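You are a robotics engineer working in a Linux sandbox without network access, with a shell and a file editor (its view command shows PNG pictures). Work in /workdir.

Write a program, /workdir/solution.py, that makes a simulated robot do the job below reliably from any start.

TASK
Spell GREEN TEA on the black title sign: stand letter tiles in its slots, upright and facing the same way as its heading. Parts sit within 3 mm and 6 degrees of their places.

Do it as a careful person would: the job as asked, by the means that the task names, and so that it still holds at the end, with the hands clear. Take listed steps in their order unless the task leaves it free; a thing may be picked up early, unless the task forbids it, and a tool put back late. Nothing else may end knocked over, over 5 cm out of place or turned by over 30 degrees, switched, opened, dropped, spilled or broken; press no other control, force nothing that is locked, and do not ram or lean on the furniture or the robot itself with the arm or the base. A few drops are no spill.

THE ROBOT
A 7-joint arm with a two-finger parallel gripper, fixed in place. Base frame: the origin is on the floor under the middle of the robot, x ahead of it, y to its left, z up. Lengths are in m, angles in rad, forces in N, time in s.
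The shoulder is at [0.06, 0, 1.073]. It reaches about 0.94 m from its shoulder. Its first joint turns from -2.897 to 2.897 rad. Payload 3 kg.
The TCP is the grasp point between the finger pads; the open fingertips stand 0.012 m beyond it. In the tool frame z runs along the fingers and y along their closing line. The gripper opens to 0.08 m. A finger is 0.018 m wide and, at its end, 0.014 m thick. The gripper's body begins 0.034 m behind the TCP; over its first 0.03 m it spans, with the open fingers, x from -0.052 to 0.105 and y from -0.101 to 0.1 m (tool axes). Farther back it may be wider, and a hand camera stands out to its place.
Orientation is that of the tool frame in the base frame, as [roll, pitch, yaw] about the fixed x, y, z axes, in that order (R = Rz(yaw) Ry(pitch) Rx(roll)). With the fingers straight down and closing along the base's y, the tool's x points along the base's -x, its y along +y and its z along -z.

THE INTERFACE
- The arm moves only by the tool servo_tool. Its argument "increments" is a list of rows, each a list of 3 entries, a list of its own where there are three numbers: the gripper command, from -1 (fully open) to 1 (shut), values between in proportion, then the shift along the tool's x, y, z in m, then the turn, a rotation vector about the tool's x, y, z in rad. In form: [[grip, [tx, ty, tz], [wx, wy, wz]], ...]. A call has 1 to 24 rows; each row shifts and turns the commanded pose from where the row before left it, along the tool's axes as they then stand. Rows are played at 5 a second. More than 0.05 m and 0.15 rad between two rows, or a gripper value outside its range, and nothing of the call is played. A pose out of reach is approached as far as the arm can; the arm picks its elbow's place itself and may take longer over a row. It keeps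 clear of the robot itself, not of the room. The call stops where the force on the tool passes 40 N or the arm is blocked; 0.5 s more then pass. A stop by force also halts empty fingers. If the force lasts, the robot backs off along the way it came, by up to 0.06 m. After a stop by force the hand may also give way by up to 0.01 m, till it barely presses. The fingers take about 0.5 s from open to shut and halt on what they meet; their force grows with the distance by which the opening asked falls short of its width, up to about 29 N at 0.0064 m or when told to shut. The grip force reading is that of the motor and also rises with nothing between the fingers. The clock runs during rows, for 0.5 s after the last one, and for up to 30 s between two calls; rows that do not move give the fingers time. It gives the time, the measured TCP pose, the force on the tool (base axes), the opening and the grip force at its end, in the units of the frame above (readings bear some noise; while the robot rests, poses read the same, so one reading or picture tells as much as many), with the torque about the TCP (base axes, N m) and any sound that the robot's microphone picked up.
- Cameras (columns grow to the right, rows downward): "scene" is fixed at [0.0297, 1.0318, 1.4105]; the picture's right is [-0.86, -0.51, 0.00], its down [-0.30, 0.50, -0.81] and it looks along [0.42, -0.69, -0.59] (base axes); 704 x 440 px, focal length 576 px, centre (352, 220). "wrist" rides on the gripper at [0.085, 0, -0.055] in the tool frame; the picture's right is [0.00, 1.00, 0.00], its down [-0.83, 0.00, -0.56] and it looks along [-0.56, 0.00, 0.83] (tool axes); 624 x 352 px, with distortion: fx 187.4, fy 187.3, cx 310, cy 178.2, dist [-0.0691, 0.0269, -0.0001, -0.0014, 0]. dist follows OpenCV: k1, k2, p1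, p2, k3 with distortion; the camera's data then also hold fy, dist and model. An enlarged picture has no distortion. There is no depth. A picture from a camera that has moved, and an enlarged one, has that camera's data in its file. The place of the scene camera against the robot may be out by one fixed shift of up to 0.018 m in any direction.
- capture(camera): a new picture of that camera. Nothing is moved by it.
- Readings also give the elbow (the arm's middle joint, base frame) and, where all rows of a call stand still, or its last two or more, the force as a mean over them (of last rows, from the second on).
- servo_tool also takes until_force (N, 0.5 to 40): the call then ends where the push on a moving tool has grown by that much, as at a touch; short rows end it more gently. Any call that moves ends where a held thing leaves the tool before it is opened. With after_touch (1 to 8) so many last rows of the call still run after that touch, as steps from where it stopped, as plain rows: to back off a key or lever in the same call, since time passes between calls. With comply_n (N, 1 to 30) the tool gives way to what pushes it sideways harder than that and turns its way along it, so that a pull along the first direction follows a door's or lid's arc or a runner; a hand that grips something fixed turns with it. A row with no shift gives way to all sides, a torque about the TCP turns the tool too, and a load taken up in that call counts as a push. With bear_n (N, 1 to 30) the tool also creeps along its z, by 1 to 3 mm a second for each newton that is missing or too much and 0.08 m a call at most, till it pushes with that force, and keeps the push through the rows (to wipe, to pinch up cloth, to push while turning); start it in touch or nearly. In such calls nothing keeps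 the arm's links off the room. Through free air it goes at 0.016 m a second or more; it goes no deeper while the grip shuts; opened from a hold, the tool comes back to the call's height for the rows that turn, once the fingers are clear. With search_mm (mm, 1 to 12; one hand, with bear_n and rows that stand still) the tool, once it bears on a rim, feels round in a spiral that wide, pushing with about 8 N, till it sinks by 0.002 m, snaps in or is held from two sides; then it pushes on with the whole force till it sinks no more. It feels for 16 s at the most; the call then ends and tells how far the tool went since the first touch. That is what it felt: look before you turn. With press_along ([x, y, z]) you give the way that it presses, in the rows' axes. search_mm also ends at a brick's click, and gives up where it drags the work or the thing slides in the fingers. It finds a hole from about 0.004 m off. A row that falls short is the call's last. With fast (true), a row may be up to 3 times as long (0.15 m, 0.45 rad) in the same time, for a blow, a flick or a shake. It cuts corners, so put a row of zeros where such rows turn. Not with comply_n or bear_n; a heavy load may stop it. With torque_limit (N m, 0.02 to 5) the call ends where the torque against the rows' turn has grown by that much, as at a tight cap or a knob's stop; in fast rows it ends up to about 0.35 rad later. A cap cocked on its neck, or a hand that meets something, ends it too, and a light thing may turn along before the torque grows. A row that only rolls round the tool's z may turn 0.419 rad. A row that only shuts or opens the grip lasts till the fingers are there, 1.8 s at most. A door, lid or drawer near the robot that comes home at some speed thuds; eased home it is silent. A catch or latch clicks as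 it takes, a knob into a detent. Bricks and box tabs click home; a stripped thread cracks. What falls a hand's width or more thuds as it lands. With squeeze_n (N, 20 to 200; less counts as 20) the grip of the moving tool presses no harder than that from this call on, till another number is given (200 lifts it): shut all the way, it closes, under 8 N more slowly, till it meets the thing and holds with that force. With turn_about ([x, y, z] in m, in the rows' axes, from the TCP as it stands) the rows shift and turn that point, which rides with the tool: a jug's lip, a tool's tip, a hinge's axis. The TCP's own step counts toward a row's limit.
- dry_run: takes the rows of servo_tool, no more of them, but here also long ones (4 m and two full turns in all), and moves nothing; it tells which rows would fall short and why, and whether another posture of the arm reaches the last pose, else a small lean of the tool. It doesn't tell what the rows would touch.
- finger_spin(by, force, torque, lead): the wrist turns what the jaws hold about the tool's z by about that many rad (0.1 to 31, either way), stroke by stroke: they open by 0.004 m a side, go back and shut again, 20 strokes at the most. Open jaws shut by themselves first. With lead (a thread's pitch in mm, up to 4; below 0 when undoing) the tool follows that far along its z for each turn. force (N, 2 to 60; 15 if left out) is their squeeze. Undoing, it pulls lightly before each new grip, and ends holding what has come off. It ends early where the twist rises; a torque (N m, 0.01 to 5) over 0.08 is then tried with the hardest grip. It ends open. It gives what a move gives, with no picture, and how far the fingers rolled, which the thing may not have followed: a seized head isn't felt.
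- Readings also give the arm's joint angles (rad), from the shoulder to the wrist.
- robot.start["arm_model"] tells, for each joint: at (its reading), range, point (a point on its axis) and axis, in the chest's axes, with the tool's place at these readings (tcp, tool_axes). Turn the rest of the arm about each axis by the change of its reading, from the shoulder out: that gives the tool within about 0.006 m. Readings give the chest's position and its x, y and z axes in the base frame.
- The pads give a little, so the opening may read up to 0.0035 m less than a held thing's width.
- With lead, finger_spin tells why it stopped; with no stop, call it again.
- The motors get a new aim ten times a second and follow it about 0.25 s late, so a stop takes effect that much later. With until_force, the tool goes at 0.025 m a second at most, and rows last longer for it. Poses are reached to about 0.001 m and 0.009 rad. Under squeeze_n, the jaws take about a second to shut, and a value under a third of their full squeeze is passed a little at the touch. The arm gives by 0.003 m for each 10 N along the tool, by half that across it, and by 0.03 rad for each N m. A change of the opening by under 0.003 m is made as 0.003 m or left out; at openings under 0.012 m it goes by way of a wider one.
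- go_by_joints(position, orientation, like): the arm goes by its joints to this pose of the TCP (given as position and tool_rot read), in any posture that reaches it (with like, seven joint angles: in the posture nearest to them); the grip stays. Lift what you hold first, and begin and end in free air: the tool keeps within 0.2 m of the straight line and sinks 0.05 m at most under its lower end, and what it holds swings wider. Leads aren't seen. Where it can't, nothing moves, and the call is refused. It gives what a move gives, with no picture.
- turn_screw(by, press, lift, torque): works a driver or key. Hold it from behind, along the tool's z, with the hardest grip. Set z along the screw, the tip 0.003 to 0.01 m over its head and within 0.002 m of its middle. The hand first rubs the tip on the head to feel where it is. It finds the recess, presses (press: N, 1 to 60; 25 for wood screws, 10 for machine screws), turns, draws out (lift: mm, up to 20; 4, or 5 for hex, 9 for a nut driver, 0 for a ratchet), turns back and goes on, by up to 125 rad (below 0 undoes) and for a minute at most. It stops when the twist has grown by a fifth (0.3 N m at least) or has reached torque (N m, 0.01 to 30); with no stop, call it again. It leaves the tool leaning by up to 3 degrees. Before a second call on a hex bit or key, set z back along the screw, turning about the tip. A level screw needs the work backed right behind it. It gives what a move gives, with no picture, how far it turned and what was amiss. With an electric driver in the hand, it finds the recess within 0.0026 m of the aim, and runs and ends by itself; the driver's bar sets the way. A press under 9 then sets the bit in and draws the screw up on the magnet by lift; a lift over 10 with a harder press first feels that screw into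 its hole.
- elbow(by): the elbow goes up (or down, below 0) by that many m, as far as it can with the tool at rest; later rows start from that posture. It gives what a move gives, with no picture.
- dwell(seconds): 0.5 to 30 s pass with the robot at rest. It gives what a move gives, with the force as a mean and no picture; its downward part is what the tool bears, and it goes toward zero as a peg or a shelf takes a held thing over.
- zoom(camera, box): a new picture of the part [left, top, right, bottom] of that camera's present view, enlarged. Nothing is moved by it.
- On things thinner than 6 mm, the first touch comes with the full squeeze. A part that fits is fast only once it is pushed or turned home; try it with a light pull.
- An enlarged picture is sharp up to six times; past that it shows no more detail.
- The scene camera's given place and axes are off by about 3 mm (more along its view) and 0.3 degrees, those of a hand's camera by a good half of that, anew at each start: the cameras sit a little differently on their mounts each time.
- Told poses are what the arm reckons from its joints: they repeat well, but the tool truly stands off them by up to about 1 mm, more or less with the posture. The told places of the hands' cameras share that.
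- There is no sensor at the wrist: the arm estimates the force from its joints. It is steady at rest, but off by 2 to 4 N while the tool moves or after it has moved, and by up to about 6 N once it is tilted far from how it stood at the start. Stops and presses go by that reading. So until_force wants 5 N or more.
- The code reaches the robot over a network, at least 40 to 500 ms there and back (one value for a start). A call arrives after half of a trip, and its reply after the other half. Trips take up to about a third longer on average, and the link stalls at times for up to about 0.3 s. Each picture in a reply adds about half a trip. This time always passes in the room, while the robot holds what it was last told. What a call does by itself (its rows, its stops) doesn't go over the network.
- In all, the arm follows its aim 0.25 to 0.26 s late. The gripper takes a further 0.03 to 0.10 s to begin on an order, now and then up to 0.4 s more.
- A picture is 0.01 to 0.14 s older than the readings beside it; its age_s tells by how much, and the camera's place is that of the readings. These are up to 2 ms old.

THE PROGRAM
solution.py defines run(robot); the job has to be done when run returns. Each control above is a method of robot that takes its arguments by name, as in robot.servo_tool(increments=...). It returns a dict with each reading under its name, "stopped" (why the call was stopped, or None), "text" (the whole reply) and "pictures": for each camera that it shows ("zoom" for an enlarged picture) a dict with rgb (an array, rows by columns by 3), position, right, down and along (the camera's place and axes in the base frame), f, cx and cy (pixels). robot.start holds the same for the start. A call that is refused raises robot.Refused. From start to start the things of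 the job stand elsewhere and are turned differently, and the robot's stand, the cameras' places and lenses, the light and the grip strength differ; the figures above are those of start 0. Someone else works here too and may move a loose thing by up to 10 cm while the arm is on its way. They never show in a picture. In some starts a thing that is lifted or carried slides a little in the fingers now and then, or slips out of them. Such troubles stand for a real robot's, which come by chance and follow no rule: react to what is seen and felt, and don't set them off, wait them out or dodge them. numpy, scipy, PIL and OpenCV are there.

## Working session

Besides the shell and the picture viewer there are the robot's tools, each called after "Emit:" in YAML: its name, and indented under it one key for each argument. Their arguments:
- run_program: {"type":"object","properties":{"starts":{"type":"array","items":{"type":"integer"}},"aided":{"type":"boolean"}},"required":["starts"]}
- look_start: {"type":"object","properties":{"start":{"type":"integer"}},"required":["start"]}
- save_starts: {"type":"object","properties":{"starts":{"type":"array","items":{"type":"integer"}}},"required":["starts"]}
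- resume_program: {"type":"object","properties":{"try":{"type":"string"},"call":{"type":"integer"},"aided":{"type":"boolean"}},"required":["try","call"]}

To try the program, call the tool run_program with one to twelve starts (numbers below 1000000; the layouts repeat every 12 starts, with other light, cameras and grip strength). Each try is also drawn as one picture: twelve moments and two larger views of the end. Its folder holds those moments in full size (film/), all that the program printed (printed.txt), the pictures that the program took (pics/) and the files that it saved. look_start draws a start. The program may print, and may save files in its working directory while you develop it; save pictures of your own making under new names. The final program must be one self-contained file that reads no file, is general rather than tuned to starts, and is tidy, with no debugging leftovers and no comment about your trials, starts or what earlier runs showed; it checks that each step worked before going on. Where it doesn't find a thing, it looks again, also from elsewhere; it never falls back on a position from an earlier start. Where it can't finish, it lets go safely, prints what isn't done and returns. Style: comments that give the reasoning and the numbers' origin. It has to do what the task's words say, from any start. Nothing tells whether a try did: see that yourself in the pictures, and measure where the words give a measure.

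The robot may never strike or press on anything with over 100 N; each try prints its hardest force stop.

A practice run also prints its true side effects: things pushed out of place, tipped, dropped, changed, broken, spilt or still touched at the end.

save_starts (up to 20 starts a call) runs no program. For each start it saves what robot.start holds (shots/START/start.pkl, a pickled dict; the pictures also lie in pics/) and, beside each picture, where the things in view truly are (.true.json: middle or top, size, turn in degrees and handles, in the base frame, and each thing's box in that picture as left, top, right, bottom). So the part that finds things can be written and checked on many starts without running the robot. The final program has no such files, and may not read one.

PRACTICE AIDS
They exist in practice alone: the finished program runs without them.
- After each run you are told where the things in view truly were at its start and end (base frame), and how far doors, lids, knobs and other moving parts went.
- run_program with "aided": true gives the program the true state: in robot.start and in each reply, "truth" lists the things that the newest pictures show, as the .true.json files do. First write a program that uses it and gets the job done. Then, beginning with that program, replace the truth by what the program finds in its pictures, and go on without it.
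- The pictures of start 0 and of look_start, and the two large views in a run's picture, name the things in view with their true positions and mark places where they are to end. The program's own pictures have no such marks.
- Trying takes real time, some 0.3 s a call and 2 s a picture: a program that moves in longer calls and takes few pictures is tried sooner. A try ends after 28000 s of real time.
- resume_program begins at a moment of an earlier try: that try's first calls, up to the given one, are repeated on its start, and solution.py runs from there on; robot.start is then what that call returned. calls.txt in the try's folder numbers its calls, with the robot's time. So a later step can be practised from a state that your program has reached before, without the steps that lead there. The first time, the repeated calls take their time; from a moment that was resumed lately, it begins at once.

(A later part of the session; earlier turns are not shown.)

```bash
cd /workdir && cat src/4_scene.py
```

```text
# ---------------------------------------------------------------- what is known of the counter

HAND_POINTS = lattice((-0.05, 0.105, 7), (-0.1, 0.1, 9), (-0.05, -0.05, 1))
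WRIST_POINTS = lattice((-0.05, 0.05, 3), (-0.05, 0.05, 3), (-0.3, -0.15, 3))


class Scene:
    """The sign and the tiles as boxes, and a map of the counter for all else."""

    def __init__(self):
        self.sign, self.tiles = None, []
        self.filled = set()             # the slots that hold their tile
        self.failed = []                # poses of the tool that the arm did not get to
        self.grid = Grid((-1.0, -1.05), (1.1, 1.05), 0.005)
        self.cells = np.dstack([self.grid.points(), np.full(self.grid.shape, COUNTER_Z + RACK_FLOOR)])
        self.bare = np.zeros(self.grid.shape, bool)

    @property
    def empty(self):
        return [slot for slot in range(len(WORD)) if slot not in self.filled]

    def seated(self, slot):
        return Tile(self.sign.seat(slot), self.sign.top)

    def sign_boxes(self):
        return [self.sign] + [self.seated(slot) for slot in self.filled] if self.sign else []

    def boxes(self, without=None):
        return [box for box in self.sign_boxes() + self.tiles if box is not without]

    def on_counter(self, point):
        """White things off the counter or far out of reach are of no use, even if they look like tiles."""
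        return self.grid.lookup(self.inset, point) > 0 and radius(point) < 0.97

    def astray(self, tile):
        """Whether the tile has fallen over or onto the sign. One that leans a little can be taken as it is."""
        return tile.lean > 0.45 or self.sign.distance(tile.centre - TILE_HALF[2] * UP) < 0.004

    def merge(self, found, pictures):
        """Puts newly found tiles in place of the old ones there, drops those seen to be gone, and reads."""
        for old in list(self.tiles):
            heir = min(found, key=lambda tile: apart(tile.pose, old.pose)[0], default=None)
            moved = apart(heir.pose, old.pose)[0] if heir else np.inf
            if moved < 0.012:
                heir.succeed(old)
            whiteness = whiteness_of(old, pictures, self.sign_boxes())
            if moved < 0.025 or whiteness is not None and whiteness < 0.6:
                self.tiles.remove(old)
        self.tiles += found
        for tile in found:
            read(tile, pictures, self.boxes(tile))

    def chart(self, pictures, low, high):
        """Updates the map between these corners. The counter shows through glass, so most pictures must agree."""
        grid, hits, sights, covered = self.grid, 0, 0, 0
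        for picture in pictures:
            clear = picture.open.copy()
            for box in self.boxes():
                clear &= ~picture.silhouette(box.corners(0.005))
            hits = hits + picture.plan(picture.counter & clear, grid, COUNTER_Z)
            sights = sights + picture.plan(clear, grid, COUNTER_Z)
            covered = covered + picture.plan(picture.open, grid, COUNTER_Z)
        near_rack, near_loose = np.zeros((2, *grid.shape), bool)
        for box in self.boxes():
            if isinstance(box, Tile) and box.racked:
                near_rack |= box.distance(self.cells) < 0.06
            else:
                near_loose |= box.distance(self.cells) < 0.04
        # What only the sign or a loose tile hides counts as bare: those two are kept clear of as boxes.
        bare = np.where(sights > 0.5, hits > 0.6 * sights, near_loose)
        within = ((self.cells[..., :2] > low) & (self.cells[..., :2] < high)).all(-1)
        self.bare = np.where(within & (covered > 0.5), bare, self.bare)
        solid = np.argwhere(ndimage.binary_opening(self.bare, iterations=4))[:, ::-1].astype(np.int32)
        if not len(solid):
            raise Surprise("the counter is not in view")
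        counter = cv2.fillConvexPoly(np.zeros(grid.shape, np.uint8), cv2.convexHull(solid), 1) > 0
        self.inset = grid.step * ndimage.distance_transform_edt(counter)
        # Behind the counter's visible part anything may stand; in front of it there is only air.
        behind = np.linalg.norm(self.cells[..., :2] - SHOULDER[:2], axis=-1) > 0.85
        parts = ndimage.label(ndimage.binary_opening(~self.bare & ((self.inset > 0.02) | behind)))[0]
        # Patches under 3 square cm are only scuffs in the counter's top.
        blocked = (parts > 0) & (np.bincount(parts.ravel())[parts] >= 12)
        self.room = grid.step * ndimage.distance_transform_edt(~blocked)
        self.from_clutter = grid.step * ndimage.distance_transform_edt(~blocked | near_rack)

    def crowding(self, tool):
        """How far the hand's body reaches over things of unknown height, from 0 to 1."""
        return max(np.clip(1 - self.grid.lookup(self.from_clutter, apply(tool, points)) / 0.04, 0, 1).mean()
                   for points in (HAND_POINTS, WRIST_POINTS))


class Obstacles:
    """Boxes that the hand is to keep clear of, in the scene's map."""

    def __init__(self, scene, boxes):
        self.scene, self.boxes = scene, boxes
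        self.points = np.vstack([np.zeros((0, 3))] + [box.edge_points() for box in boxes])

    def gap(self, parts):
        """The least distance of these parts from the boxes, from the counter and from the racks."""
        corners = np.vstack([part.corners() for part in parts])
        floor = COUNTER_Z + RACK_TOP * (self.scene.grid.lookup(self.scene.room, corners) == 0)
        gaps = [(corners[:, 2] - floor).min()]
        near = self.points[((self.points > corners.min(0) - 0.02) & (self.points < corners.max(0) + 0.02)).all(1)]
        if len(near):
            gaps += [part.distance(near).min() for part in parts]
            gaps += [box.distance(corners).min() for box in self.boxes]
        return min(gaps)

    def effort(self, tool, opening):
        """The cost of having the hand there: infinite if it cannot be, and more the closer it gets to that."""
        if not reachable(tool) or any(np.less(apart(tool, old), (0.006, 0.1)).all() for old in self.scene.failed):
            return np.inf
        gap = self.gap(fingers(tool, opening) + hand_body(tool))
        if gap < 0.001:
            return np.inf
        return (max(0, 1 - gap / 0.006) + 0.6 * max(0, 1 - spare_reach(tool) / 0.02)
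                + 0.3 * max(0, 1 - spare_roll(tool) / 0.2) + 3 * self.scene.crowding(tool))


# ---------------------------------------------------------------- choosing grips, views and places

# held is the tile's frame in the tool's; tool and opening are how the hand stands before it shuts.
Grip = collections.namedtuple("Grip", "cost held tool opening width")
EDGES, FACES, ENDS = range(3)       # the tile's axis along which the fingers close
RELEASE = 0.014                     # how much wider than a tile the fingers open to let go


def rest_frame(tile, closing):
    """The tile's own axes, renamed so that z is the upward one and y the closing one, and the half sizes."""
    y, z = np.eye(3)[closing], -tile.down
    axes = np.column_stack([np.cross(y, z), y, z])
    return frame(axes=axes), np.abs(axes.T) @ TILE_HALF


def grips_across(tile, closing, leans):
    """Ways to take the tile from above with the fingers closing along this axis of it.

    The tool may lean about the closing line. To reach farther it may also tip the tile as it shuts:
    by 0.1 rad in a rack, which is the play of its slots, or by 0.3 on the counter. A leaning tile
    may be tipped upright in the same way.
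    """
    rest, half = rest_frame(tile, closing)
    deepest = min(0.011, 2 * half[2] - FINGERTIP - 0.0025)
    tips, slant = [0.0], np.arcsin(tile.pose[2, closing])
    if closing == FACES and abs(slant) > 0.15:
        tips += [-slant / 2, -slant]
    elif closing == FACES and spare_reach(hanging(tile.centre, 0)) < 0.02:
        tips += [-0.1, 0.1] + ([-0.2, 0.2, -0.3, 0.3] if tile.rim == COUNTER_Z else [])
    foot, grips = rest @ shift(z=-half[2]), []
    for tip, lean, along, higher in itertools.product(tips, leans, (0, -1, 1, -1.7, 1.7), (0, 0.003)):
        tipped = tile.pose @ foot @ turn(x=tip) @ inverse(foot)
        aside = np.sign(along) * min(abs(along) * (half[0] - 0.01), half[0] - 0.004)
        grasp = rest @ shift(aside, 0, half[2] - deepest + higher) @ turn(y=lean) @ turn(x=np.pi)
        for flip, play in itertools.product((0, np.pi), (0.01, 0.006)):
            tool = grasp @ turn(z=flip)
            tilt = np.arccos(np.clip(-(tipped @ tool)[2, 2], -1, 1))
            cost = tilt + abs(lean) + 3 * abs(tip) + 0.3 * abs(along) + 100 * higher + 100 * (0.01 - play)
            opening = 2 * (half[1] + play + 2 * half[2] * abs(tip))
            grips.append(Grip(cost, inverse(tool), tipped @ tool, min(opening, FULL_OPENING), 2 * half[1]))
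    return grips


def grips_on(tile, closings, most_lean):
    """Ways to take the tile across any of these axes that are about level, plainest first."""
    leans = 0.09 * np.arange(-int(most_lean / 0.09), int(most_lean / 0.09) + 1)
    grips = [grip for closing in closings if not tile.down[closing] for grip in grips_across(tile, closing, leans)]
    return sorted(grips, key=lambda grip: grip.cost)


def plan_transfer(scene, tile, grips, goals, least=np.inf):
    """The best grip and goal, costing under least, for which the hand fits at both ends, or None.

    Each goal is a cost and a frame for the tile, all of them the same way up and equally high.
    Grips and goals come cheapest first.
    """
    before, after, best = Obstacles(scene, scene.boxes()), Obstacles(scene, scene.boxes(tile)), None
    for grip in grips if goals else []:
        if grip.cost >= least:
            break
        end = goals[0][1] @ inverse(grip.held)
        if min(part.corners()[:, 2].min() for part in fingers(end, grip.width) + hand_body(end)[:2]) < COUNTER_Z:
            continue    # the hand would be in the counter, at any of the goals
        taking = grip.cost + before.effort(grip.tool, grip.opening)
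        for cost, goal in goals:
            if taking + cost >= least:
                break
            cost += taking + after.effort(goal @ inverse(grip.held), grip.width + RELEASE)
            if cost < least:
                best, least = (grip, goal), cost
    return best


def parking_places(scene, near, down):
    """Frames for a tile on bare counter in easy reach, with its direction down facing down, nearest first.

    It is easiest to take again with room round it and its face, or if it lies its top, towards the robot.
    """
    spots = scene.grid.points()[::10, ::10].reshape(-1, 2)
    spots = np.column_stack([spots, np.full(len(spots), COUNTER_Z + np.abs(down) @ TILE_HALF)])
    room = np.min([scene.grid.lookup(scene.room, spots), scene.grid.lookup(scene.inset, spots) - 0.01]
                  + [box.distance(spots) for box in scene.boxes()], axis=0)
    reach = np.linalg.norm((spots - SHOULDER)[:, :2], axis=1)
    costs = np.linalg.norm(spots - near, axis=1) + 6 * np.maximum(0, 0.1 - room) + 2 * np.maximum(0, reach - 0.68)
    resting = frame(axes=Rotation.align_vectors([-UP], [down])[0].as_matrix())
    x, y, _ = apply(resting, (0, -1, 0) if down[2] else UP)
    facing = [(costs[k], standing(*spots[k], azimuth(spots[k]) + np.pi - np.arctan2(y, x)))
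              for k in np.argsort(costs) if room[k] > 0.045 and reach[k] < 0.76][:24]
    return sorted(((cost + 0.05 * abs(yaw), place @ turn(z=yaw) @ resting)
                   for cost, place in facing for yaw in np.arange(-6, 6) * np.pi / 6), key=lambda goal: goal[0])


def plan_views(scene, arm, tile):
    """Two tool poses that show the tile from both sides, or failing that from the near side, or None.

    Both have the same orientation, so that the error of the camera's mount is the same in both.
    The camera stands abreast of the tile, where it sees through the gaps to its neighbours.
    """
    thin = FACES if abs(tile.pose[2, FACES]) < 0.7 else EDGES
    far_side = np.sign(tile.pose[:3, thin] @ (tile.centre - SHOULDER))
    across = unit(far_side * tile.pose[:3, thin] * (1, 1, 0))
    along = np.cross(across, UP)
    one_sided = 0.0 if tile.letter and not scene.astray(tile) else 5.0
    roll, best, least = tilt_and_roll(arm.aim)[1], None, np.inf
    for angle, eighth in itertools.product((0.0, 0.25, 0.5), range(8)):
        tool = hanging(tile.centre, np.arctan2(along[1], along[0]) + eighth * np.pi / 4,
                       outward_tilt(azimuth(tile.centre), angle))
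        turning = 0.05 * abs(tilt_and_roll(tool)[1] - roll) + 2 * angle + 0.5 * (eighth % 4 > 0)
        if turning >= least:
            continue
        places = []
        for offset, aside in itertools.product((-0.13, -0.09, -0.05, 0.0, 0.06, 0.09), (-0.025, 0.025, -0.06, 0.06)):
            eye = tile.centre + offset * across + aside * along + 0.18 * UP
            pose = frame(eye - tool[:3, :3] @ arm.mount[:3, 3], tool[:3, :3])
            if spare_reach(pose) > 0.008 and spare_roll(pose) > 0.2 and arm.sees(pose, tile.corners(0.008)):
                places.append((offset, 8 * (abs(aside) - 0.025) + 3 * scene.crowding(pose), pose))
        for (near, near_cost, first), (far, far_cost, second) in itertools.combinations(places, 2):
            cost = turning + near_cost + far_cost + 10 * (abs(near + 0.09) + 0.09 - far) + one_sided * (far <= 0)
            if far - near > 0.055 and cost < least:
                best, least = [first, second], cost
    return best and sorted(best, key=lambda tool: apart(tool, arm.aim)[0])


# A hanging tool has 0.02 m of reach to spare at this distance from the first joint's axis.
EASY_RADIUS = 0.787


def far_slots(sign_pose, slots):
    return [slot for slot in slots if radius(apply(sign_pose, (SLOT_X[slot], 0, 0))) > EASY_RADIUS + 0.008]


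def work_places(scene, slots, limit):
    """Frames for the sign on bare counter with these slots within the limit, least motion first."""
    sign, moves = scene.sign, lattice((-0.24, 0.24, 25), (-0.24, 0.24, 25), (-1.2, 1.2, 25))
    yaws = yaw_of(sign.pose) + moves[:, 2]

    def line(xs):
        ways = np.column_stack([np.cos(yaws), np.sin(yaws)])
        return (sign.centre[:2] + moves[:, :2])[:, None] + np.asarray(xs)[:, None] * ways[:, None]

    good = np.linalg.norm(line(SLOT_X[slots]) - SHOULDER[:2], axis=-1).max(1) < limit
    good &= scene.grid.lookup(scene.room, line(np.linspace(-0.18, 0.18, 19))).min(1) > SIGN_HALF[1] + 0.015
    good &= scene.grid.lookup(scene.inset, line([-0.15, 0.15])).min(1) > SIGN_HALF[1]
    motion = np.linalg.norm(moves[:, :2], axis=1) + 0.15 * np.abs(moves[:, 2])
    return [standing(*sign.centre[:2] + moves[k, :2], sign.centre[2], yaws[k])
            for k in np.argsort(motion) if good[k]]


def plan_slide(scene, goals, to_fill):
    """The sign's frame in the tool's and the first of the goals to which it can be slid so, or None.

    The fingers take the sign across its width, 11 mm down its sides; the hand's body then passes
    over the loose tiles. The grip must leave room for the slots to fill, as it is used to slide back.
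    """
    sign, loose = scene.sign, Obstacles(scene, scene.tiles)
    on_sign = Obstacles(scene, [scene.seated(slot) for slot in scene.filled | set(to_fill)])
    handles = [shift(x, 0, SIGN_HALF[2] + 0.001) @ turn(x=np.pi) @ turn(z=flip)
               for x in sorted(np.linspace(-0.18, 0.18, 19), key=abs) for flip in (0, np.pi)]
    handles = [handle for handle in handles if spare_roll(sign.pose @ handle) > 0.2
               and all(near.effort(sign.pose @ handle, FULL_OPENING) < 1.0 for near in (on_sign, loose))]
    rim = Sign(np.eye(4)).edge_points()
    rim = rim[rim[:, 2] > 0]

    def room(pose):
        points = apply(pose, rim)
        return min([scene.grid.lookup(scene.room, points).min()] + [t.distance(points).min() for t in scene.tiles])

    for goal, handle in itertools.product(goals[:150], handles[:6]):
        start, end = sign.pose @ handle, goal @ handle
        turning = abs(tilt_and_roll(end)[1] - tilt_and_roll(start)[1])
        if spare_reach(end) < 0.015 or spare_roll(end) < 0.2 or turning > 2.0:
            continue
        # On the way it may come as close to things as it stands at either end.
        least = min(0.012, room(sign.pose) - 0.003, room(goal) - 0.003)
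        way = path(start, end, 0.015, 0.05)
        if all(room(tool @ inverse(handle)) >= least and loose.effort(tool, FULL_OPENING) < np.inf for tool in way):
            return inverse(handle), goal
    return None


DRAW = 0.038        # a rack may be drawn this far and still count as in its place, which is within 0.05


def rack_mates(scene, tile):
    """The tiles in the same rack: its rows are 0.076 apart and 0.094 long."""
    return [other for other in scene.tiles if other.racked and apart(other.pose, tile.pose)[0] < 0.135]


def plan_draw(scene, tile):
    """A shift that brings the tile's rack nearer, and the loose tiles in its way; None if there is no room."""
    rack = np.min([mate.distance(scene.cells) for mate in rack_mates(scene, tile)], axis=0) < 0.1
    parts = ndimage.label(rack & (scene.room == 0))[0]
    rack = parts == max(1, scene.grid.lookup(parts, tile.centre))
    plans = []
    for swerve in (0.0, -0.3, 0.3, -0.6, 0.6):
        bearing = azimuth(tile.centre) + np.pi + swerve
        way = DRAW * np.array([np.cos(bearing), np.sin(bearing), 0])
        swept = np.vstack([scene.cells[rack] + share * way for share in (0.5, 1.0)])
        free = scene.grid.lookup(rack | (scene.room > 0), swept) & (scene.grid.lookup(scene.inset, swept) > 0)
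        if free.mean() > 0.98 and scene.sign.distance(swept).min() > 0.002:
            plans.append((way, [t for t in scene.tiles if not t.racked and t.distance(swept).min() < 0.006]))
    return min(plans, key=lambda plan: len(plan[1]), default=None)
```

```bash
cd /workdir && cat src/5_job.py
```

```text
# ---------------------------------------------------------------- the job

CLEAR_Z = 0.90                  # 0.02 m over the seated tiles
WIDE = (110, 0, 510, 225)       # the part of the wrist picture above the fingers
TOUCH = 9.0                     # safely over the 2 to 6 N by which the force reading is off
SOME_LEAN, ANY_LEAN = 0.55, 1.4  # of the tool, to gain reach and room, or to turn a tile over
MOST_MOVES = 6                  # a tile that lies face down in a tight place needs four


class Job:
    def __init__(self, robot):
        self.robot, self.arm, self.scene = robot, Arm(robot), Scene()
        self.home = None        # where the sign belongs, while it is slid nearer
        self.carried = None     # the tile last taken
        self.surveys = 0

    # ------------------------------------------------ moving

    def travel(self, goal):
        """Up, across and down, so high that neither a held tile nor a corner of the tilted hand meets a tile."""
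        ends = (self.arm.aim, goal)
        lowest = min(part.corners()[:, 2].min() - tool[2, 3] for tool in path(*ends, 1.0, 0.2) for part in hand_body(tool))
        height = CLEAR_Z + max(0.05, -lowest)
        raised = [within_reach(shift(z=height - tool[2, 3]) @ tool) if tool[2, 3] < height else tool for tool in ends]
        self.arm.move(*raised, goal)
        self.arm.raise_elbow()

    def close_on(self, tool, opening, width):
        """Lowers the open fingers round a thing and shuts them; what they then hold must be that wide."""
        arm = self.arm
        # They come down between their own planes, which slant if the thing leans.
        above = within_reach(frame(0.035 * unit(UP - tool[2, 1] * tool[:3, 1])) @ tool)
        if not arm.can_reach(within_reach(shift(z=0.065) @ above), above, tool):
            self.scene.failed.append(tool)
            raise Surprise("the grip is out of reach")
        arm.grip(opening)
        self.travel(above)
        if not arm.attempt(tool, step=0.005, touch=TOUCH) and apart(arm.pose, tool)[0] > 0.003:
            self.scene.failed.append(tool)
            arm.move(above)
            raise Surprise("the fingers met something on their way down")
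        arm.grip(0.0)
        if abs(arm.opening - width) > 0.0035:
            arm.grip(opening)
            arm.move(above)
            raise Surprise("the fingers did not close on what they should")

    def let_go(self):
        """Opens just enough to clear the neighbours, and backs off along the fingers."""
        arm = self.arm
        arm.held = None
        arm.grip(arm.opening + RELEASE)
        arm.move(within_reach(arm.aim @ shift(z=-0.035)), step=0.015)

    # ------------------------------------------------ looking

    def scan(self, poses):
        """Wide pictures from these poses."""
        pictures = []
        for pose in min(poses, poses[::-1], key=lambda order: apart(order[0], self.arm.aim)[0]):
            self.travel(pose)
            pictures.append(self.arm.picture(WIDE))
        return pictures

    def take_stock(self, pictures, low, high):
        scene = self.scene
        scene.chart(pictures, low, high)        # for the counter's outline
        found = find_tiles(pictures, low, high, scene.sign_boxes(), [], scene.on_counter)
        scene.merge([tile for tile in found if scene.on_counter(tile.centre)], pictures)
        scene.chart(pictures, low, high)

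    def locate_sign(self, pictures, low, high):
        """Finds the sign anew, and takes the slots off the list whose tiles are no longer in them."""
        scene = self.scene
        sign = find_sign(pictures, low, high, scene.empty, scene.sign)
        if sign is None:
            raise Surprise("the sign is not to be seen")
        scene.sign = sign
        for slot in list(scene.filled):
            whiteness = whiteness_of(scene.seated(slot), pictures)
            if whiteness is not None and whiteness < 0.6:
                scene.filled.remove(slot)

    def survey(self):
        """Looks over the counter from an arc along its front, from other places each time."""
        grid, scene_picture = self.scene.grid, Picture(self.robot.start["pictures"]["scene"])
        counter = ndimage.binary_opening(scene_picture.plan(scene_picture.counter, grid, COUNTER_Z) > 0.5, iterations=4)
        x, y = (grid.points()[counter] - SHOULDER[:2]).T
        near = np.hypot(x, y) < 0.9
        first, last = np.percentile(np.arctan2(y, x)[near], (1, 99)) if near.any() else (-1.5, 1.5)
        edge = np.hypot(x, y).min(initial=0.6)
        wider, farther = ((0.1, 0.09), (0.25, 0.14), (0.4, 0.03))[self.surveys % 3]
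        self.surveys += 1
        distance = np.clip(edge + farther, 0.45, 0.7)
        bearings = np.linspace(first - wider, last + wider, int((last - first + 2 * wider) * distance / 0.16) + 2)
        # From 0.32 m up and tilted a little, the camera sees from right below itself to 0.45 m beyond.
        stations = [hanging((SHOULDER[0] + distance * np.cos(b), distance * np.sin(b), COUNTER_Z + 0.32),
                            b + np.pi, outward_tilt(b, 0.1)) for b in bearings]
        places = np.array([station[:2, 3] for station in stations])
        view = self.scan(stations), places.min(0) - 0.45, places.max(0) + 0.45
        self.locate_sign(*view)
        self.take_stock(*view)

    def look_around(self, point):
        """Wide pictures of the counter about this point, from three places on its near side, and that part's corners."""
        poses = []
        for swing in (-0.2, 0.0, 0.2):
            bearing, distance = azimuth(point) + swing, min(radius(point) - 0.06, 0.74)
            position = (SHOULDER[0] + distance * np.cos(bearing), distance * np.sin(bearing), COUNTER_Z + 0.27)
            poses.append(hanging(position, bearing + np.pi - 2 * swing))
        return self.scan(poses), point[:2] - 0.3, point[:2] + 0.3

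    def inspect(self, tile):
        """Measures and reads the tile from close by, and gives it as it is known then."""
        scene, arm = self.scene, self.arm
        tile.looks += 1
        poses = plan_views(scene, arm, tile)
        if poses is None:
            raise Surprise("a tile cannot be looked at from close by")
        pictures = []
        for pose in poses:
            self.travel(pose)
            pictures.append(arm.picture_of(tile.corners(0.018)))
        found = find_tiles(pictures, tile.centre[:2] - 0.05, tile.centre[:2] + 0.05, scene.sign_boxes(),
                           [other for other in scene.tiles if other is not tile], lambda spot: tile.distance(spot) < 0.02)
        seen = min(found, key=lambda other: apart(other.pose, tile.pose)[0], default=None)
        if seen is None or apart(seen.pose, tile.pose)[0] > 0.02:
            tile.misses += 1
            raise Surprise("a tile is not where it was")
        seen.succeed(tile)
        seen.fresh = True
        scene.tiles[scene.tiles.index(tile)] = seen
        scene.tiles += [new for new in found if all(apart(new.pose, old.pose)[0] > 0.02 for old in scene.tiles)]
        read(seen, pictures, scene.boxes(seen))
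        return seen

    def measure_sign(self, tool, x):
        """Measures the sign about x from two places beside this pose of the tool."""
        scene, arm = self.scene, self.arm
        poses = [frame(aside * scene.sign.pose[:3, 1]) @ tool for aside in (0.045, -0.045, 0.09, -0.09)]
        poses = [pose for pose in poses if spare_reach(pose) > 0.005][:2]
        if len(poses) < 2:
            raise Surprise("the sign cannot be looked at from close by")
        stretch = Box(scene.sign.pose @ shift(x), np.array([0.075, 0.045, 0.018]))
        pictures = []
        for pose in sorted(poses, key=lambda pose: apart(pose, arm.aim)[0]):
            self.travel(pose)
            pictures.append(arm.picture_of(stretch.corners()))
        sign, others = Sign(scene.sign.pose), scene.boxes(scene.sign)
        spread = [0.01, 0.01, 0.005, LEVEL, LEVEL, 0.05]
        fit_sign(sign, pictures, [], others, spread, (0.012, 0.006), MOUNT_SLACK)
        share = fit_sign(sign, pictures, scene.empty, others, spread, (0.008, 0.004, 0.002, 0.001, 0.001))
        if share < 0.6 or apart(sign.pose, scene.sign.pose)[0] > 0.02:
            raise Surprise("the sign is not where it was")
        scene.sign = sign

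    def measure_held(self):
        """Measures how the tile sits in the fingers, and tells whether it could be made out.

        It can shift along the pads and turn about their closing line.
        """
        arm = self.arm
        picture = arm.picture_of(Tile(arm.pose @ arm.held).corners(0.008))
        picture.open[:] = True
        tool = arm.tool_in(picture)
        others = self.scene.tiles + [self.scene.seated(slot) for slot in self.scene.filled] + fingers(tool, arm.opening)
        spread = np.concatenate([[0.005] * 3, np.where(np.abs(arm.held[1, :3]) > 0.9, 0.2, 0.005)])
        for slid in (0.0, -0.2, 0.2, -0.5, 0.5):
            tile = Tile(tool @ turn(y=slid) @ arm.held, -np.inf)
            if fit_tile(tile, [picture], others, spread, (0.007, 0.004, 0.002, 0.001, 0.0005)) > 0.7:
                arm.held = inverse(tool) @ tile.pose
                return True
        return False

    # ------------------------------------------------ tiles

    def take(self, tile, grip):
        arm = self.arm
        self.close_on(grip.tool, grip.opening, grip.width)
        # A tipped or leaning tile leaves its slot along its own length.
        taken = grip.tool @ grip.held
        out = frame(0.015 * (-tile.down[2] * taken[:3, 2] if tile.down[2] else UP))
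        arm.held, self.carried = grip.held, tile
        self.scene.tiles.remove(tile)
        if not arm.attempt(out @ arm.aim, step=0.005, touch=2 * TOUCH):
            self.let_go()
            raise Surprise("the tile did not come free")

    def set_down(self, goal):
        """Puts the held tile on the counter in this frame."""
        arm, tile = self.arm, self.carried
        tool = goal @ inverse(arm.held)
        self.scene.failed.append(tool)      # till it has worked
        self.travel(within_reach(shift(z=0.1) @ tool))
        self.measure_held()
        tool = goal @ inverse(arm.held)
        self.travel(shift(z=0.01) @ tool)
        # Camera and arm place the foot to 3 mm, so it is sent that far into the counter and stopped by the touch.
        arm.attempt(shift(z=-0.003) @ tool, step=0.002, touch=6.0)
        if arm.pose[2, 3] > tool[2, 3] + 0.006:
            raise Surprise("the tile met something above the counter")
        self.let_go()
        self.scene.failed.pop()
        tile.pose, tile.rim, tile.fresh = goal, COUNTER_Z, False
        tile.looks, tile.misses, tile.moves = 0, 0, tile.moves + 1
        self.scene.tiles.append(tile)

    def put_aside(self):
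        """Sets the held tile down on bare counter, as nearly upright as the grip allows."""
        arm, scene = self.arm, self.scene
        obstacles, pose = Obstacles(scene, scene.boxes()), arm.pose @ arm.held
        ways = np.vstack([np.eye(3), -np.eye(3)])
        for down in sorted(ways, key=lambda way: (way[2] >= 0, pose[2, :3] @ way)):
            for _, goal in parking_places(scene, pose[:3, 3], down):
                if obstacles.effort(goal @ inverse(arm.held), arm.opening + RELEASE) < 1.0:
                    return self.set_down(goal)
        raise Surprise("there is no place to put the tile down")

    def lower_into(self, slot):
        """Lowers the held tile into the slot and tells whether it went all the way."""
        arm = self.arm
        seated = self.scene.sign.seat(slot) @ inverse(arm.held)
        foot, offset = apply(arm.held, (0, 0, -TILE_HALF[2])), np.zeros(3)
        self.travel(shift(z=SLOT_DEPTH + 0.022) @ seated)
        # The joints' friction leaves an error that stays much the same while they keep turning the same way.
        # So it is read and taken out on the way down.
        for clearance, share in ((0.01, 0.8), (0.003, 0.5)):
            wanted = shift(z=SLOT_DEPTH + clearance) @ seated
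            arm.move(frame(offset) @ wanted, step=0.005)
            offset += share * (apply(wanted, foot) - apply(arm.pose, foot))
        arm.attempt(frame(offset) @ shift(z=-0.001) @ seated, step=0.002, touch=TOUCH + 3)
        if arm.pose[2, 3] > seated[2, 3] + 0.003:
            arm.feel_down(TOUCH + 3)
        if arm.pose[2, 3] < seated[2, 3] + 0.003:
            return True
        arm.move(shift(z=0.02) @ arm.aim, step=0.005)
        return False

    def seat(self, slot):
        """Stands the held tile in the slot; puts it aside for a new grip if that does not work."""
        arm, scene = self.arm, self.scene
        for _ in range(3):
            self.measure_sign(shift(z=0.085) @ scene.sign.seat(slot) @ inverse(arm.held), SLOT_X[slot])
            if not self.measure_held():
                continue
            tool = scene.sign.seat(slot) @ inverse(arm.held)
            if Obstacles(scene, scene.boxes()).effort(tool, arm.opening + RELEASE) == np.inf:
                break
            if self.lower_into(slot):
                self.let_go()
                return self.check_seated(slot)
        self.put_aside()

    def check_seated(self, slot):
        """Looks at the tile just let go, from the front if the arm reaches there."""
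        scene, arm, tile = self.scene, self.arm, self.scene.seated(slot)
        above = frame(tile.centre + 0.125 * UP, arm.aim[:3, :3])
        poses = [frame(side * 0.08 * tile.pose[:3, 1]) @ above for side in (-1, 1)]
        self.travel(next((pose for pose in poses if spare_reach(pose) > 0.005), within_reach(above)))
        pictures = [arm.picture_of(tile.corners(0.012))]
        if (whiteness_of(tile, pictures) or 0.0) < 0.9:
            raise Surprise("the tile does not stand in its slot")
        scene.filled.add(slot)

    def bring_nearer(self, tile):
        """Draws the tile's rack towards the robot by another tile in it, after moving on what stands in its way."""
        scene = self.scene
        plan, mates = plan_draw(scene, tile), rack_mates(scene, tile)
        if plan is None:
            return False
        way, in_the_way = plan
        if in_the_way:
            loose = self.inspect(in_the_way[0])
            goals = parking_places(scene, loose.centre, -UP) if (loose.letter or "?") in WORD else []
            goals = goals or [(0.0, frame(1.15 * way) @ standing(*loose.centre[:2], COUNTER_Z + TILE_HALF[2],
                                                                 yaw_of(loose.pose)))]
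            return self.move_tile(loose, grips_on(loose, [FACES], SOME_LEAN), goals)
        handle = self.inspect(min(mates, key=lambda mate: radius(mate.centre)))
        plan = plan_transfer(scene, handle, grips_on(handle, [FACES], 0.0), [(0.0, handle.pose)])
        if plan is None:
            return False
        self.close_on(plan[0].tool, plan[0].opening, plan[0].width)
        self.arm.attempt(frame(way) @ self.arm.aim, step=0.003, touch=TOUCH + 3)
        drawn = frame((self.arm.pose - plan[0].tool)[:3, 3] * (1, 1, 0))
        for mate in rack_mates(scene, tile):
            mate.pose, mate.drawn = drawn @ mate.pose, True
        self.let_go()
        self.take_stock(*self.look_around(tile.centre))
        return True

    def move_tile(self, tile, grips, goals):
        plan = plan_transfer(self.scene, tile, grips, goals)
        if plan:
            self.take(tile, plan[0])
            self.set_down(plan[1])
        return plan is not None

    def stand_up(self, tile):
        """Takes a fallen tile one step towards standing on bare counter, and tells whether there was one.

        The counter leaves the hand room to turn it by a quarter at most, so from its head it goes by way of
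        its side. Where there is no room even for that, it is first moved to where there is.
        """
        scene = self.scene
        if not tile.fresh:
            self.inspect(tile)
            return True
        ways = [-UP] if tile.letter else sorted([-UP, UP], key=lambda way: -way @ tile.down)
        if tile.letter and tile.down[2] > 0:
            ways = [np.array([-1.0, 0, 0]), np.array([1.0, 0, 0])]
        grips = grips_on(tile, [EDGES, FACES, ENDS], ANY_LEAN)
        return any(self.move_tile(tile, grips, parking_places(scene, tile.centre, way)) for way in ways + [tile.down])

    def work_on(self, slot):
        """Takes the next step towards filling the slot, and tells whether there was one."""
        scene = self.scene
        # Tiles that read right come first, then unread ones, then those only read from afar.
        tiles = [tile for tile in scene.tiles if not scene.astray(tile) and tile.moves < MOST_MOVES
                 and tile.looks < (6 if tile.letter == WORD[slot] else 2 if tile.letter is None else 1)]
        if not tiles:
            return False
        right = [tile for tile in tiles if tile.letter == WORD[slot]]
        tile = self.inspect(min(right, key=lambda t: (t.looks, radius(t.centre))) if right else
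                            min(tiles, key=lambda t: (t.looks, t.match)))
        if tile.letter != WORD[slot] or scene.astray(tile):
            return True
        plan = plan_transfer(scene, tile, grips_on(tile, [FACES], SOME_LEAN), [(0.0, scene.sign.seat(slot))], 2.5)
        if plan:
            self.take(tile, plan[0])
            self.seat(slot)
            return True
        if tile.racked and not tile.drawn and spare_reach(hanging(tile.centre, 0)) < -0.01 and self.bring_nearer(tile):
            tile.looks -= 1
            return True
        return self.move_tile(tile, grips_on(tile, [FACES, EDGES], SOME_LEAN), parking_places(scene, tile.centre, -UP))

    # ------------------------------------------------ the sign

    def slide_sign(self, goals, to_fill):
        """Slides the sign to the first of the goals that it can; tells whether there was such a one."""
        scene, arm = self.scene, self.arm
        plan = plan_slide(scene, goals, to_fill)
        if plan is None:
            return False
        handle, goal = inverse(plan[0]), plan[1]
        self.measure_sign(shift(z=0.115) @ scene.sign.pose @ handle, handle[0, 3])
        self.home = scene.sign.pose if self.home is None else self.home
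        self.close_on(scene.sign.pose @ handle, FULL_OPENING, 2 * SIGN_HALF[1])
        # Dragged in a stiff grip the sign can bind on the counter, so it is eased just clear of it.
        goal, eased = standing(*goal[:2, 3], scene.sign.centre[2], yaw_of(goal)), shift(z=0.005)
        arrived = arm.attempt(eased @ arm.aim, eased @ goal @ handle, step=0.005, angle=0.02, touch=2 * TOUCH)
        arm.attempt(shift(z=-0.012) @ arm.aim, step=0.002, touch=TOUCH)
        scene.sign = Sign(arm.aim @ inverse(handle))
        self.let_go()
        if not arrived:
            raise Surprise("the sign met something while it slid")
        self.locate_sign(*self.look_around(scene.sign.centre))
        return True

    def slide_back(self):
        view = self.look_around(self.home[:3, 3])
        self.locate_sign(*view)
        self.take_stock(*view)
        # If something has been put in its place, it goes as far back as there is room.
        way = path(self.home @ turn(x=np.pi), self.scene.sign.pose @ turn(x=np.pi), 0.01, 0.05)
        if not self.slide_sign([self.home] + [pose @ turn(x=np.pi) for pose in way], []):
            raise Surprise("the sign cannot be slid back")
        self.home = None

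    # ------------------------------------------------ the whole

    def step(self):
        """Does what is next, and tells whether anything was left to do."""
        scene = self.scene
        if self.arm.held is None:
            for tile in scene.tiles:
                if scene.astray(tile) and tile.moves < MOST_MOVES and tile.misses < 2 and self.stand_up(tile):
                    return True
        far = far_slots(scene.sign.pose if self.home is None else self.home, scene.empty)
        if self.home is not None and not far:
            self.slide_back()
            return True
        if not scene.empty:
            self.locate_sign(*self.look_around(scene.sign.centre))
            return bool(scene.empty)
        if self.arm.held is None and far_slots(scene.sign.pose, far):
            # A leaning tool can make up for some of the distance, should there be no room for a longer slide.
            for limit in EASY_RADIUS + np.array([0.0, 0.03, 0.06]):
                if max(radius(scene.sign.seat(slot)[:3, 3]) for slot in far) > limit + 0.008:
                    if self.slide_sign(work_places(scene, far, limit), far):
                        return True
        # From far to near, so that the near end stays free to grip the sign by.
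        for slot in sorted(far or scene.empty, key=lambda slot: -radius(scene.sign.seat(slot)[:3, 3])):
            if self.arm.held is None:
                if self.work_on(slot):
                    return True
            elif self.carried.letter == WORD[slot]:
                self.seat(slot)
                return True
        if self.arm.held is None:
            raise Surprise("no tile for the empty slots was found or can be taken")
        self.put_aside()
        return True

    def work(self):
        """Steps on till all is done, or till there were too many surprises with the same slots left to fill."""
        surprises, sure = collections.Counter(), False
        while max(surprises.values(), default=0) < 12:
            try:
                if not sure and self.arm.held is None:
                    self.survey()
                elif not sure:
                    self.locate_sign(*self.look_around(self.scene.sign.centre))
                sure = True
                if not self.step():
                    return
            except (Surprise, self.robot.Refused) as why:
                print(f"Looking again: {why}.")
                surprises[len(self.scene.filled)] += 1
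                sure = False

    def leave(self):
        """Puts down what is still held, returns the sign, and takes the hand away."""
        steps = [self.put_aside] * (self.arm.held is not None) + [self.slide_back] * (self.home is not None)
        for step in steps + [self.withdraw]:
            try:
                step()
            except (Surprise, self.robot.Refused) as why:
                print(f"Not done: {why}.")
        if self.scene.empty:
            print("Not done: no tile in", ", ".join(f"slot {slot + 1} ({WORD[slot]})" for slot in self.scene.empty))
        else:
            print("GREEN TEA stands on the sign.")

    def withdraw(self):
        bearing = azimuth(self.arm.aim[:3, 3])
        self.travel(hanging((SHOULDER[0] + 0.45 * np.cos(bearing), 0.45 * np.sin(bearing), COUNTER_Z + 0.32),
                            bearing + np.pi))


def run(robot):
    job = Job(robot)
    job.work()
    job.leave()
```

```bash
cd /workdir && cat build.sh dev/tail.py dev/sum.sh dev/lib.py dev/v.py; ls runs dev; cat dev/t10.py
```

```text
#!/bin/sh
cd /workdir
if [ "$1" = final ]; then cat src/[1-9]_*.py > solution.py; else cat src/[1-9]_*.py dev/tail.py > solution.py; fi
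if [ "$1" = drop ]; then sed -i "s/^DROP=0.0;/DROP=$2;/" solution.py; fi
python -c "import ast;ast.parse(open('solution.py').read())" && wc -l solution.py
python dev/lint.py


# ================= development only
import pickle as _pk, time as _tm, traceback as _tb
_LOG=[]; _F=None; _T0=[0.0]
def _say(*a): _F.write('%6.1f '%_T0[0]+' '.join(str(x) for x in a)+'\n'); _F.flush()
def _p(f): return '(%.4f %.4f %.4f yaw %.1f tilt %.1f)'%(*f[:3,3],np.degrees(yaw_of(f)),np.degrees(np.arccos(min(1,abs(f[2,2])))))
def _d(x):
    if isinstance(x,Tile): return 'Tile[%s %s up %s rim %.3f sc %.2f]'%('%s %.2f'%(x.letter,x.match),_p(x.pose),np.round(x.pose[2,:3],2),x.rim,x.score)
    if isinstance(x,Grip): return 'Grip[c %.2f %s open %.3f sp %.3f roll %.2f]'%(x.cost,_p(x.tool),x.opening,spare_reach(x.tool),tilt_and_roll(x.tool)[1])
    if isinstance(x,np.ndarray) and x.shape==(4,4): return _p(x)
    if isinstance(x,(list,np.ndarray)) and len(x)>4: return '[%d]'%len(x)
    if isinstance(x,(list,tuple)): return '['+' '.join(_d(y) for y in x)+']'
    if isinstance(x,float): return '%.4f'%x
    return 'Pic' if isinstance(x,Picture) else str(x)
def _note(rep,kw):
    extra=[l for l in rep['text'].split('\n') if l.split(':')[0] not in ('clock','position','tool_rot','force','wrist_torque','grip_width','gripper_force','joint angles','elbow',"joints allow a turn about the tool's z of",'chest position','chest axes') and not l.startswith('stop')]
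    return 'NOTE '+' | '.join(extra)[:400] if extra else ''
class _Spy:
    def __init__(s,r): s.r=r; s.start=r.start; s.Refused=r.Refused; s.n=0; s.truth={}; _LOG.append(('start',None,r.start)); s.look(r.start)
    def look(s,rep):
        for t in rep.get('truth',[]) or []:
            if 'yaw' not in t: continue
            old=s.truth.setdefault(t['name'],[])
            near=[o for o in old if np.linalg.norm(np.array(o[0])-t['centre'])<0.003 and abs((o[1]-t['yaw']+180)%360-180)<3]
            if not near:
                if old and t['centre'][2]<0.86: _say('      TRUTH',t['name'],t['centre'],t['yaw'],t.get('tilt'))
                old.append((t['centre'],t['yaw']))
    def __getattr__(s,name):
        def call(**kw):
            if name=='servo_tool' and _FALL[0] is not None and _JOB[0].arm.held is not None and 'until_force' not in kw and 'bear_n' not in kw:
                rows=kw['increments']
                for k,row in enumerate(rows[:20]):
                    _FALL[0]-=np.linalg.norm(row[1])
                    if _FALL[0]<0:
                        g=1-2*(_JOB[0].arm.opening+0.008)/0.08; z=[0,0,0]; part=_RNG[0].uniform(0.2,1)
                        half=[list(part*np.array(row[1])),list(part*np.array(row[2]))]
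                        kw=dict(increments=rows[:k]+[[g,*half],[g,z,z],[g,z,z],[1,z,z]]); _FALL[0]=None; _say('! DROP on purpose')
                        s.r.servo_tool(**kw); kw=dict(increments=[[1,z,z]]); break
            rep=getattr(s.r,name)(**kw); s.n+=1; _T0[0]=rep.get('clock',_T0[0]) or _T0[0]
            keep=dict(rep)
            if name=='zoom':
                z=dict(rep['pictures']['zoom']); z['rgb']=None; keep['pictures']={'zoom':z}
            _LOG.append((name,kw,keep)); s.look(rep)
            if 'position' in rep and name!='zoom': _say('      #%d'%s.n,len(kw['increments']) if name=='servo_tool' else name,rep['position'],'F',rep['force'],'w',rep['grip_width'],'q',np.round(rep['joint angles'],2).tolist(),(rep['stopped'] or '')[:110],_note(rep,kw))
            elif name=='dry_run': _say('      #%d dry'%s.n,rep['text'][:200].replace('\n',' '))
            else: _say('      #%d'%s.n,name,kw)
            return rep
        return call
def _wrap(cls,name,after=None):
    fn=getattr(cls,name)
    def w(self,*a,**k):
        _say('>',name,*[_d(x) for x in a])
        _LOG.append(('mark',name,dict(sign=self.scene.sign and self.scene.sign.pose,filled=set(self.scene.filled),held=self.arm.held,tiles=[dict(t.__dict__) for t in self.scene.tiles])))
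        try: r=fn(self,*a,**k)
        except Surprise as e:
            _say('!',name,e); raise
        if r is not None or after: _say('<',name,_d(r) if r is not None else '',after(self) if after else '')
        return r
    setattr(cls,name,w)
for _n in 'survey look_around inspect take set_down put_aside lower_into seat check_seated bring_nearer slide_sign slide_back work_on stand_up'.split():
    if hasattr(Job,_n): _wrap(Job,_n)
_wrap(Job,'measure_sign',lambda j:_p(j.scene.sign.pose))
_wrap(Job,'locate_sign',lambda j:_p(j.scene.sign.pose)+str(j.scene.filled))
_wrap(Job,'measure_held',lambda j:'%s %s'%(np.round(1000*j.arm.held[:3,3],2),np.round(np.degrees(rotation_vector(j.arm.held@turn(*(np.pi*np.eye(3)[0 if j.arm.held[0,0]>0 else 1])))),2)))
_wrap(Job,'take_stock',lambda j:'\n'+'\n'.join('           '+_d(t) for t in j.scene.tiles))
DROP=0.0; _FALL=[None]; _JOB=[None]; _RNG=[None]
_take=Job.take
def _t(self,tile,grip):
    _JOB[0]=self; _FALL[0]=None; _take(self,tile,grip)
    if tile.moves==0 and tile.lean<0.3 and self.surveys<9 and _RNG[0].random()<DROP: _FALL[0]=_RNG[0].uniform(0.03,0.5)
Job.take=_t
_fit=fit
def fit(box,pictures,edges,spread,searches,slack=0.0):
    r=_fit(box,pictures,edges,spread,searches,slack)
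    if slack==0: _say('   fit',type(box).__name__,'%.2f'%r)
    return r
_run=run
def run(robot):
    global _F
    _RNG[0]=np.random.default_rng(int(robot.start['pictures']['wrist']['rgb'].sum()))
    _F=open('trace.txt','w'); t=_tm.process_time()
    try: _run(_Spy(robot))
    except Exception: print(_tb.format_exc()[-1500:])
    print('clock %.0f cpu %.0f calls %d'%(_T0[0],_tm.process_time()-t,len(_LOG)))
    _pk.dump(_LOG,open('log.pkl','wb'))
#!/bin/sh
# short account of a try
sed -e 's/NOTE mean force: \[[^]]*\] *$//' -e 's/mean force: \[[^]]*\]//' -e 's/elbow \(.*\)NOTE out of reach.*/elbow/' -e 's/q \[[^]]*\]//' -e 's/stopped in row [0-9]*: the force on the tool changed.*/TOUCH/' -e 's/; the commanded pose.*NOTE//' -e 's/NOTE *| *heard/heard/' $1/trace.txt | grep -E 'stopped|^ *[0-9.]+ ! (DROP|inspect|take|set_down|put_aside|slide|check|measure|locate|lower)|> (slide_sign|set_down|put_aside|bring|stand_up)|lower_into False|stand_up False|measure_held False'"$3" | grep -v '^ *0.0 ' | grep -v 'slipped out' | cut -c1-${2:-150}
import sys,pickle,time,glob,re,os
from PIL import Image
exec(''.join(open(f).read() for f in sorted(glob.glob('/workdir/src/[1-9]_*.py'))))
np.set_printoptions(precision=2,suppress=True,linewidth=200)
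class Run:
    def __init__(s,name):
        s.dir='/workdir/runs/'+name; s.log=pickle.load(open(s.dir+'/log.pkl','rb')); s.calls={}; s.marks={}
        files=sorted(glob.glob(s.dir+'/pics/*_zoom.png'),key=lambda f:int(os.path.basename(f).split('_')[0])); n=0; k=0; s.file={}
        for name,kw,rep in s.log[1:]:
            if name=='mark': s.marks.setdefault(n,[]).append((kw,rep)); continue
            n+=1; s.calls[n]=(name,kw,rep)
            if name=='zoom': s.file[n]=files[k] if k<len(files) else None; k+=1
        s.start=s.log[0][2]
    def zoom(s,camera,box):
        rep=s.calls[s.n][2]; z=dict(rep['pictures']['zoom']); z['rgb']=np.array(Image.open(s.file[s.n]).convert('RGB')); return {'pictures':{'zoom':z}}
    def state(s,n):
        m=[r for k in range(n,-1,-1) for _,r in s.marks.get(k,[])[::-1] if r][0]
        sc=Scene(); sc.filled=set(m['filled']); sc.sign=None if m['sign'] is None else Sign(m['sign'])
        for d in m['tiles']:
            t=Tile(d['pose']); t.__dict__.update(d); sc.tiles.append(t)
        return sc,m['held']
    def pic(s,n,held=None):
        arm=Arm(s); k=n
        while k>0 and s.calls[k][0]!='servo_tool': k-=1
        if k: arm.note(s.calls[k][2])
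        arm.held=held; s.n=n; s.arm=arm
        return arm.picture(s.calls[n][1]['box'])
def show(p,boxes=(),marks=(),mask=None):
    im=np.clip(p.rgb*80,0,255).astype(np.uint8)[...,::-1].copy(); im[~p.open]//=2
    if mask is not None: im[mask&~ndimage.binary_erosion(mask)]=(255,128,0)
    for m in [b.outline(p.eye,0.002)[0] for b in boxes]+list(marks):
        for u,v in p.project(m): cv2.circle(im,(int(round(u)),int(round(v))),1,(0,0,255),-1)
    return im
def save(ims,cols=2,name='/workdir/dev/m.png',scale=1):
    ims=[cv2.resize(i,(624,350)) for i in ims]; ims+=[ims[0]*0]*(-len(ims)%cols)
    cv2.imwrite(name,cv2.resize(np.vstack([np.hstack(ims[i:i+cols]) for i in range(0,len(ims),cols)]),None,fx=scale,fy=scale,interpolation=cv2.INTER_AREA))
def zooms_after(r,t0,count):
    out=[]
    for l in open(r.dir+'/trace.txt'):
        m=re.match(r' *([\d.]+) +#(\d+) zoom',l)
        if m and float(m.group(1))>=t0: out.append(int(m.group(2)))
    return out[:count]
# v.py RUN t0:count ... : pictures after those times, with the known tiles drawn
exec(open('/workdir/dev/lib.py').read())
r=Run(sys.argv[1]); ims=[]
for a in sys.argv[2:]:
    t,c=a.split(':')
    for n in zooms_after(r,float(t),int(c)): ims.append(show(r.pic(n),r.state(n)[0].tiles))
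save(ims,4,scale=0.7)
dev:
a.png
a.py
b.png
base.py
crops.pkl
ed.py
exp_hand.py
exp_looks.py
lib.py
lint.py
looks.py
m.png
m2.png
mont.py
scene0.png
scene1.png
stats.py
sum.sh
t1.py
t10.py
t11.py
t2.py
t3.py
t4.py
t5.py
t6.py
t7.py
t8.py
t9.py
tail.py
truth0.pkl
truth1.pkl
truth10.pkl
truth11.pkl
truth2.pkl
truth3.pkl
truth4.pkl
truth5.pkl
truth6.pkl
truth7.pkl
truth8.pkl
truth9.pkl
u.py
v.py
w.png
wrist0.png
wrist1.png

runs:
002_start1
004_start0
005_start6
006_start0
006_start1
006_start10
006_start11
006_start2
006_start3
006_start4
006_start5
006_start6
006_start7
006_start8
006_start9
007_start6
008_start24
008_start25
008_start26
008_start27
008_start31
008_start32
008_start34
008_start35
009_start0
009_start4
009_start6
010_start0
010_start1
010_start2
010_start3
011_start10
011_start11
011_start5
011_start7
011_start8
011_start9
012_start0
013_start0
014_start7
014_start8
015_start0
015_start1
015_start2
015_start3
016_start0
016_start1
016_start2
016_start3
# fallen-tile finder on all surveys of the given runs
exec(open('/workdir/dev/looks.py').read().split('RUNS=')[0])
_fit=fit
def fit(*a,**k):
    r=_fit(*a,**k); a[0].share=r; return r
def surveys(r):
    S=[];cur=None
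    for l in open(r.dir+'/trace.txt').read().split('\n'):
        if '> survey' in l: cur=[];S.append(cur)
        elif '> locate_sign' in l: cur=None
        m=re.search(r'#(\d+) zoom',l)
        if m and cur is not None: cur.append(int(m.group(1)))
    return [s for s in S if len(s)>3]
ims=[]
for name in sys.argv[2:]:
    r=Run(name)
    for ns in surveys(r)[eval(sys.argv[1])]:
        P=[r.pic(n) for n in ns]; old,_=r.state(ns[0])
        eyes=np.array([p.eye[:2] for p in P]); low,high=eyes.min(0)-0.45,eyes.max(0)+0.45
        sc=Scene(); sc.filled=old.filled; sc.sign=find_sign(P,low,high,sc.empty)
        f=find_standing_tiles(P,low,high,sc.sign_boxes(),[]); sc.merge(f,P); sc.chart(P)
        t=time.time()
        spots=[s for s in stray_spots(P,low,high,sc.boxes()) if sc.grid.lookup(sc.inset,s)>0 and radius(s)<0.97]
        t1=time.time(); g=find_fallen_tiles(P,spots,sc.boxes())
        for x in g: read(x,P,sc.boxes())
        print(name,ns[0],len(f)+len(sc.filled),''.join(x.letter or '?' for x in f),'spots',len(spots),'%.1f %.1f'%(t1-t,time.time()-t1),[(x.letter,x.centre.round(3).tolist(),x.pose[2,:3],round(x.share,2),round(float(whiteness_of(x,P,sc.boxes())),2)) for x in g])
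        for x in g:
            for p in sorted(P,key=lambda p:np.linalg.norm(p.eye-x.centre))[:3]:
                u,v=p.project(x.centre).astype(int); im=cv2.copyMakeBorder(show(p,[x]),200,200,200,200,0)
                ims.append(im[v+200-45:v+245,u+200-80:u+280])
if ims: save([i for i in ims if i.shape==(90,160,3)][:24],6,scale=0.5)
```

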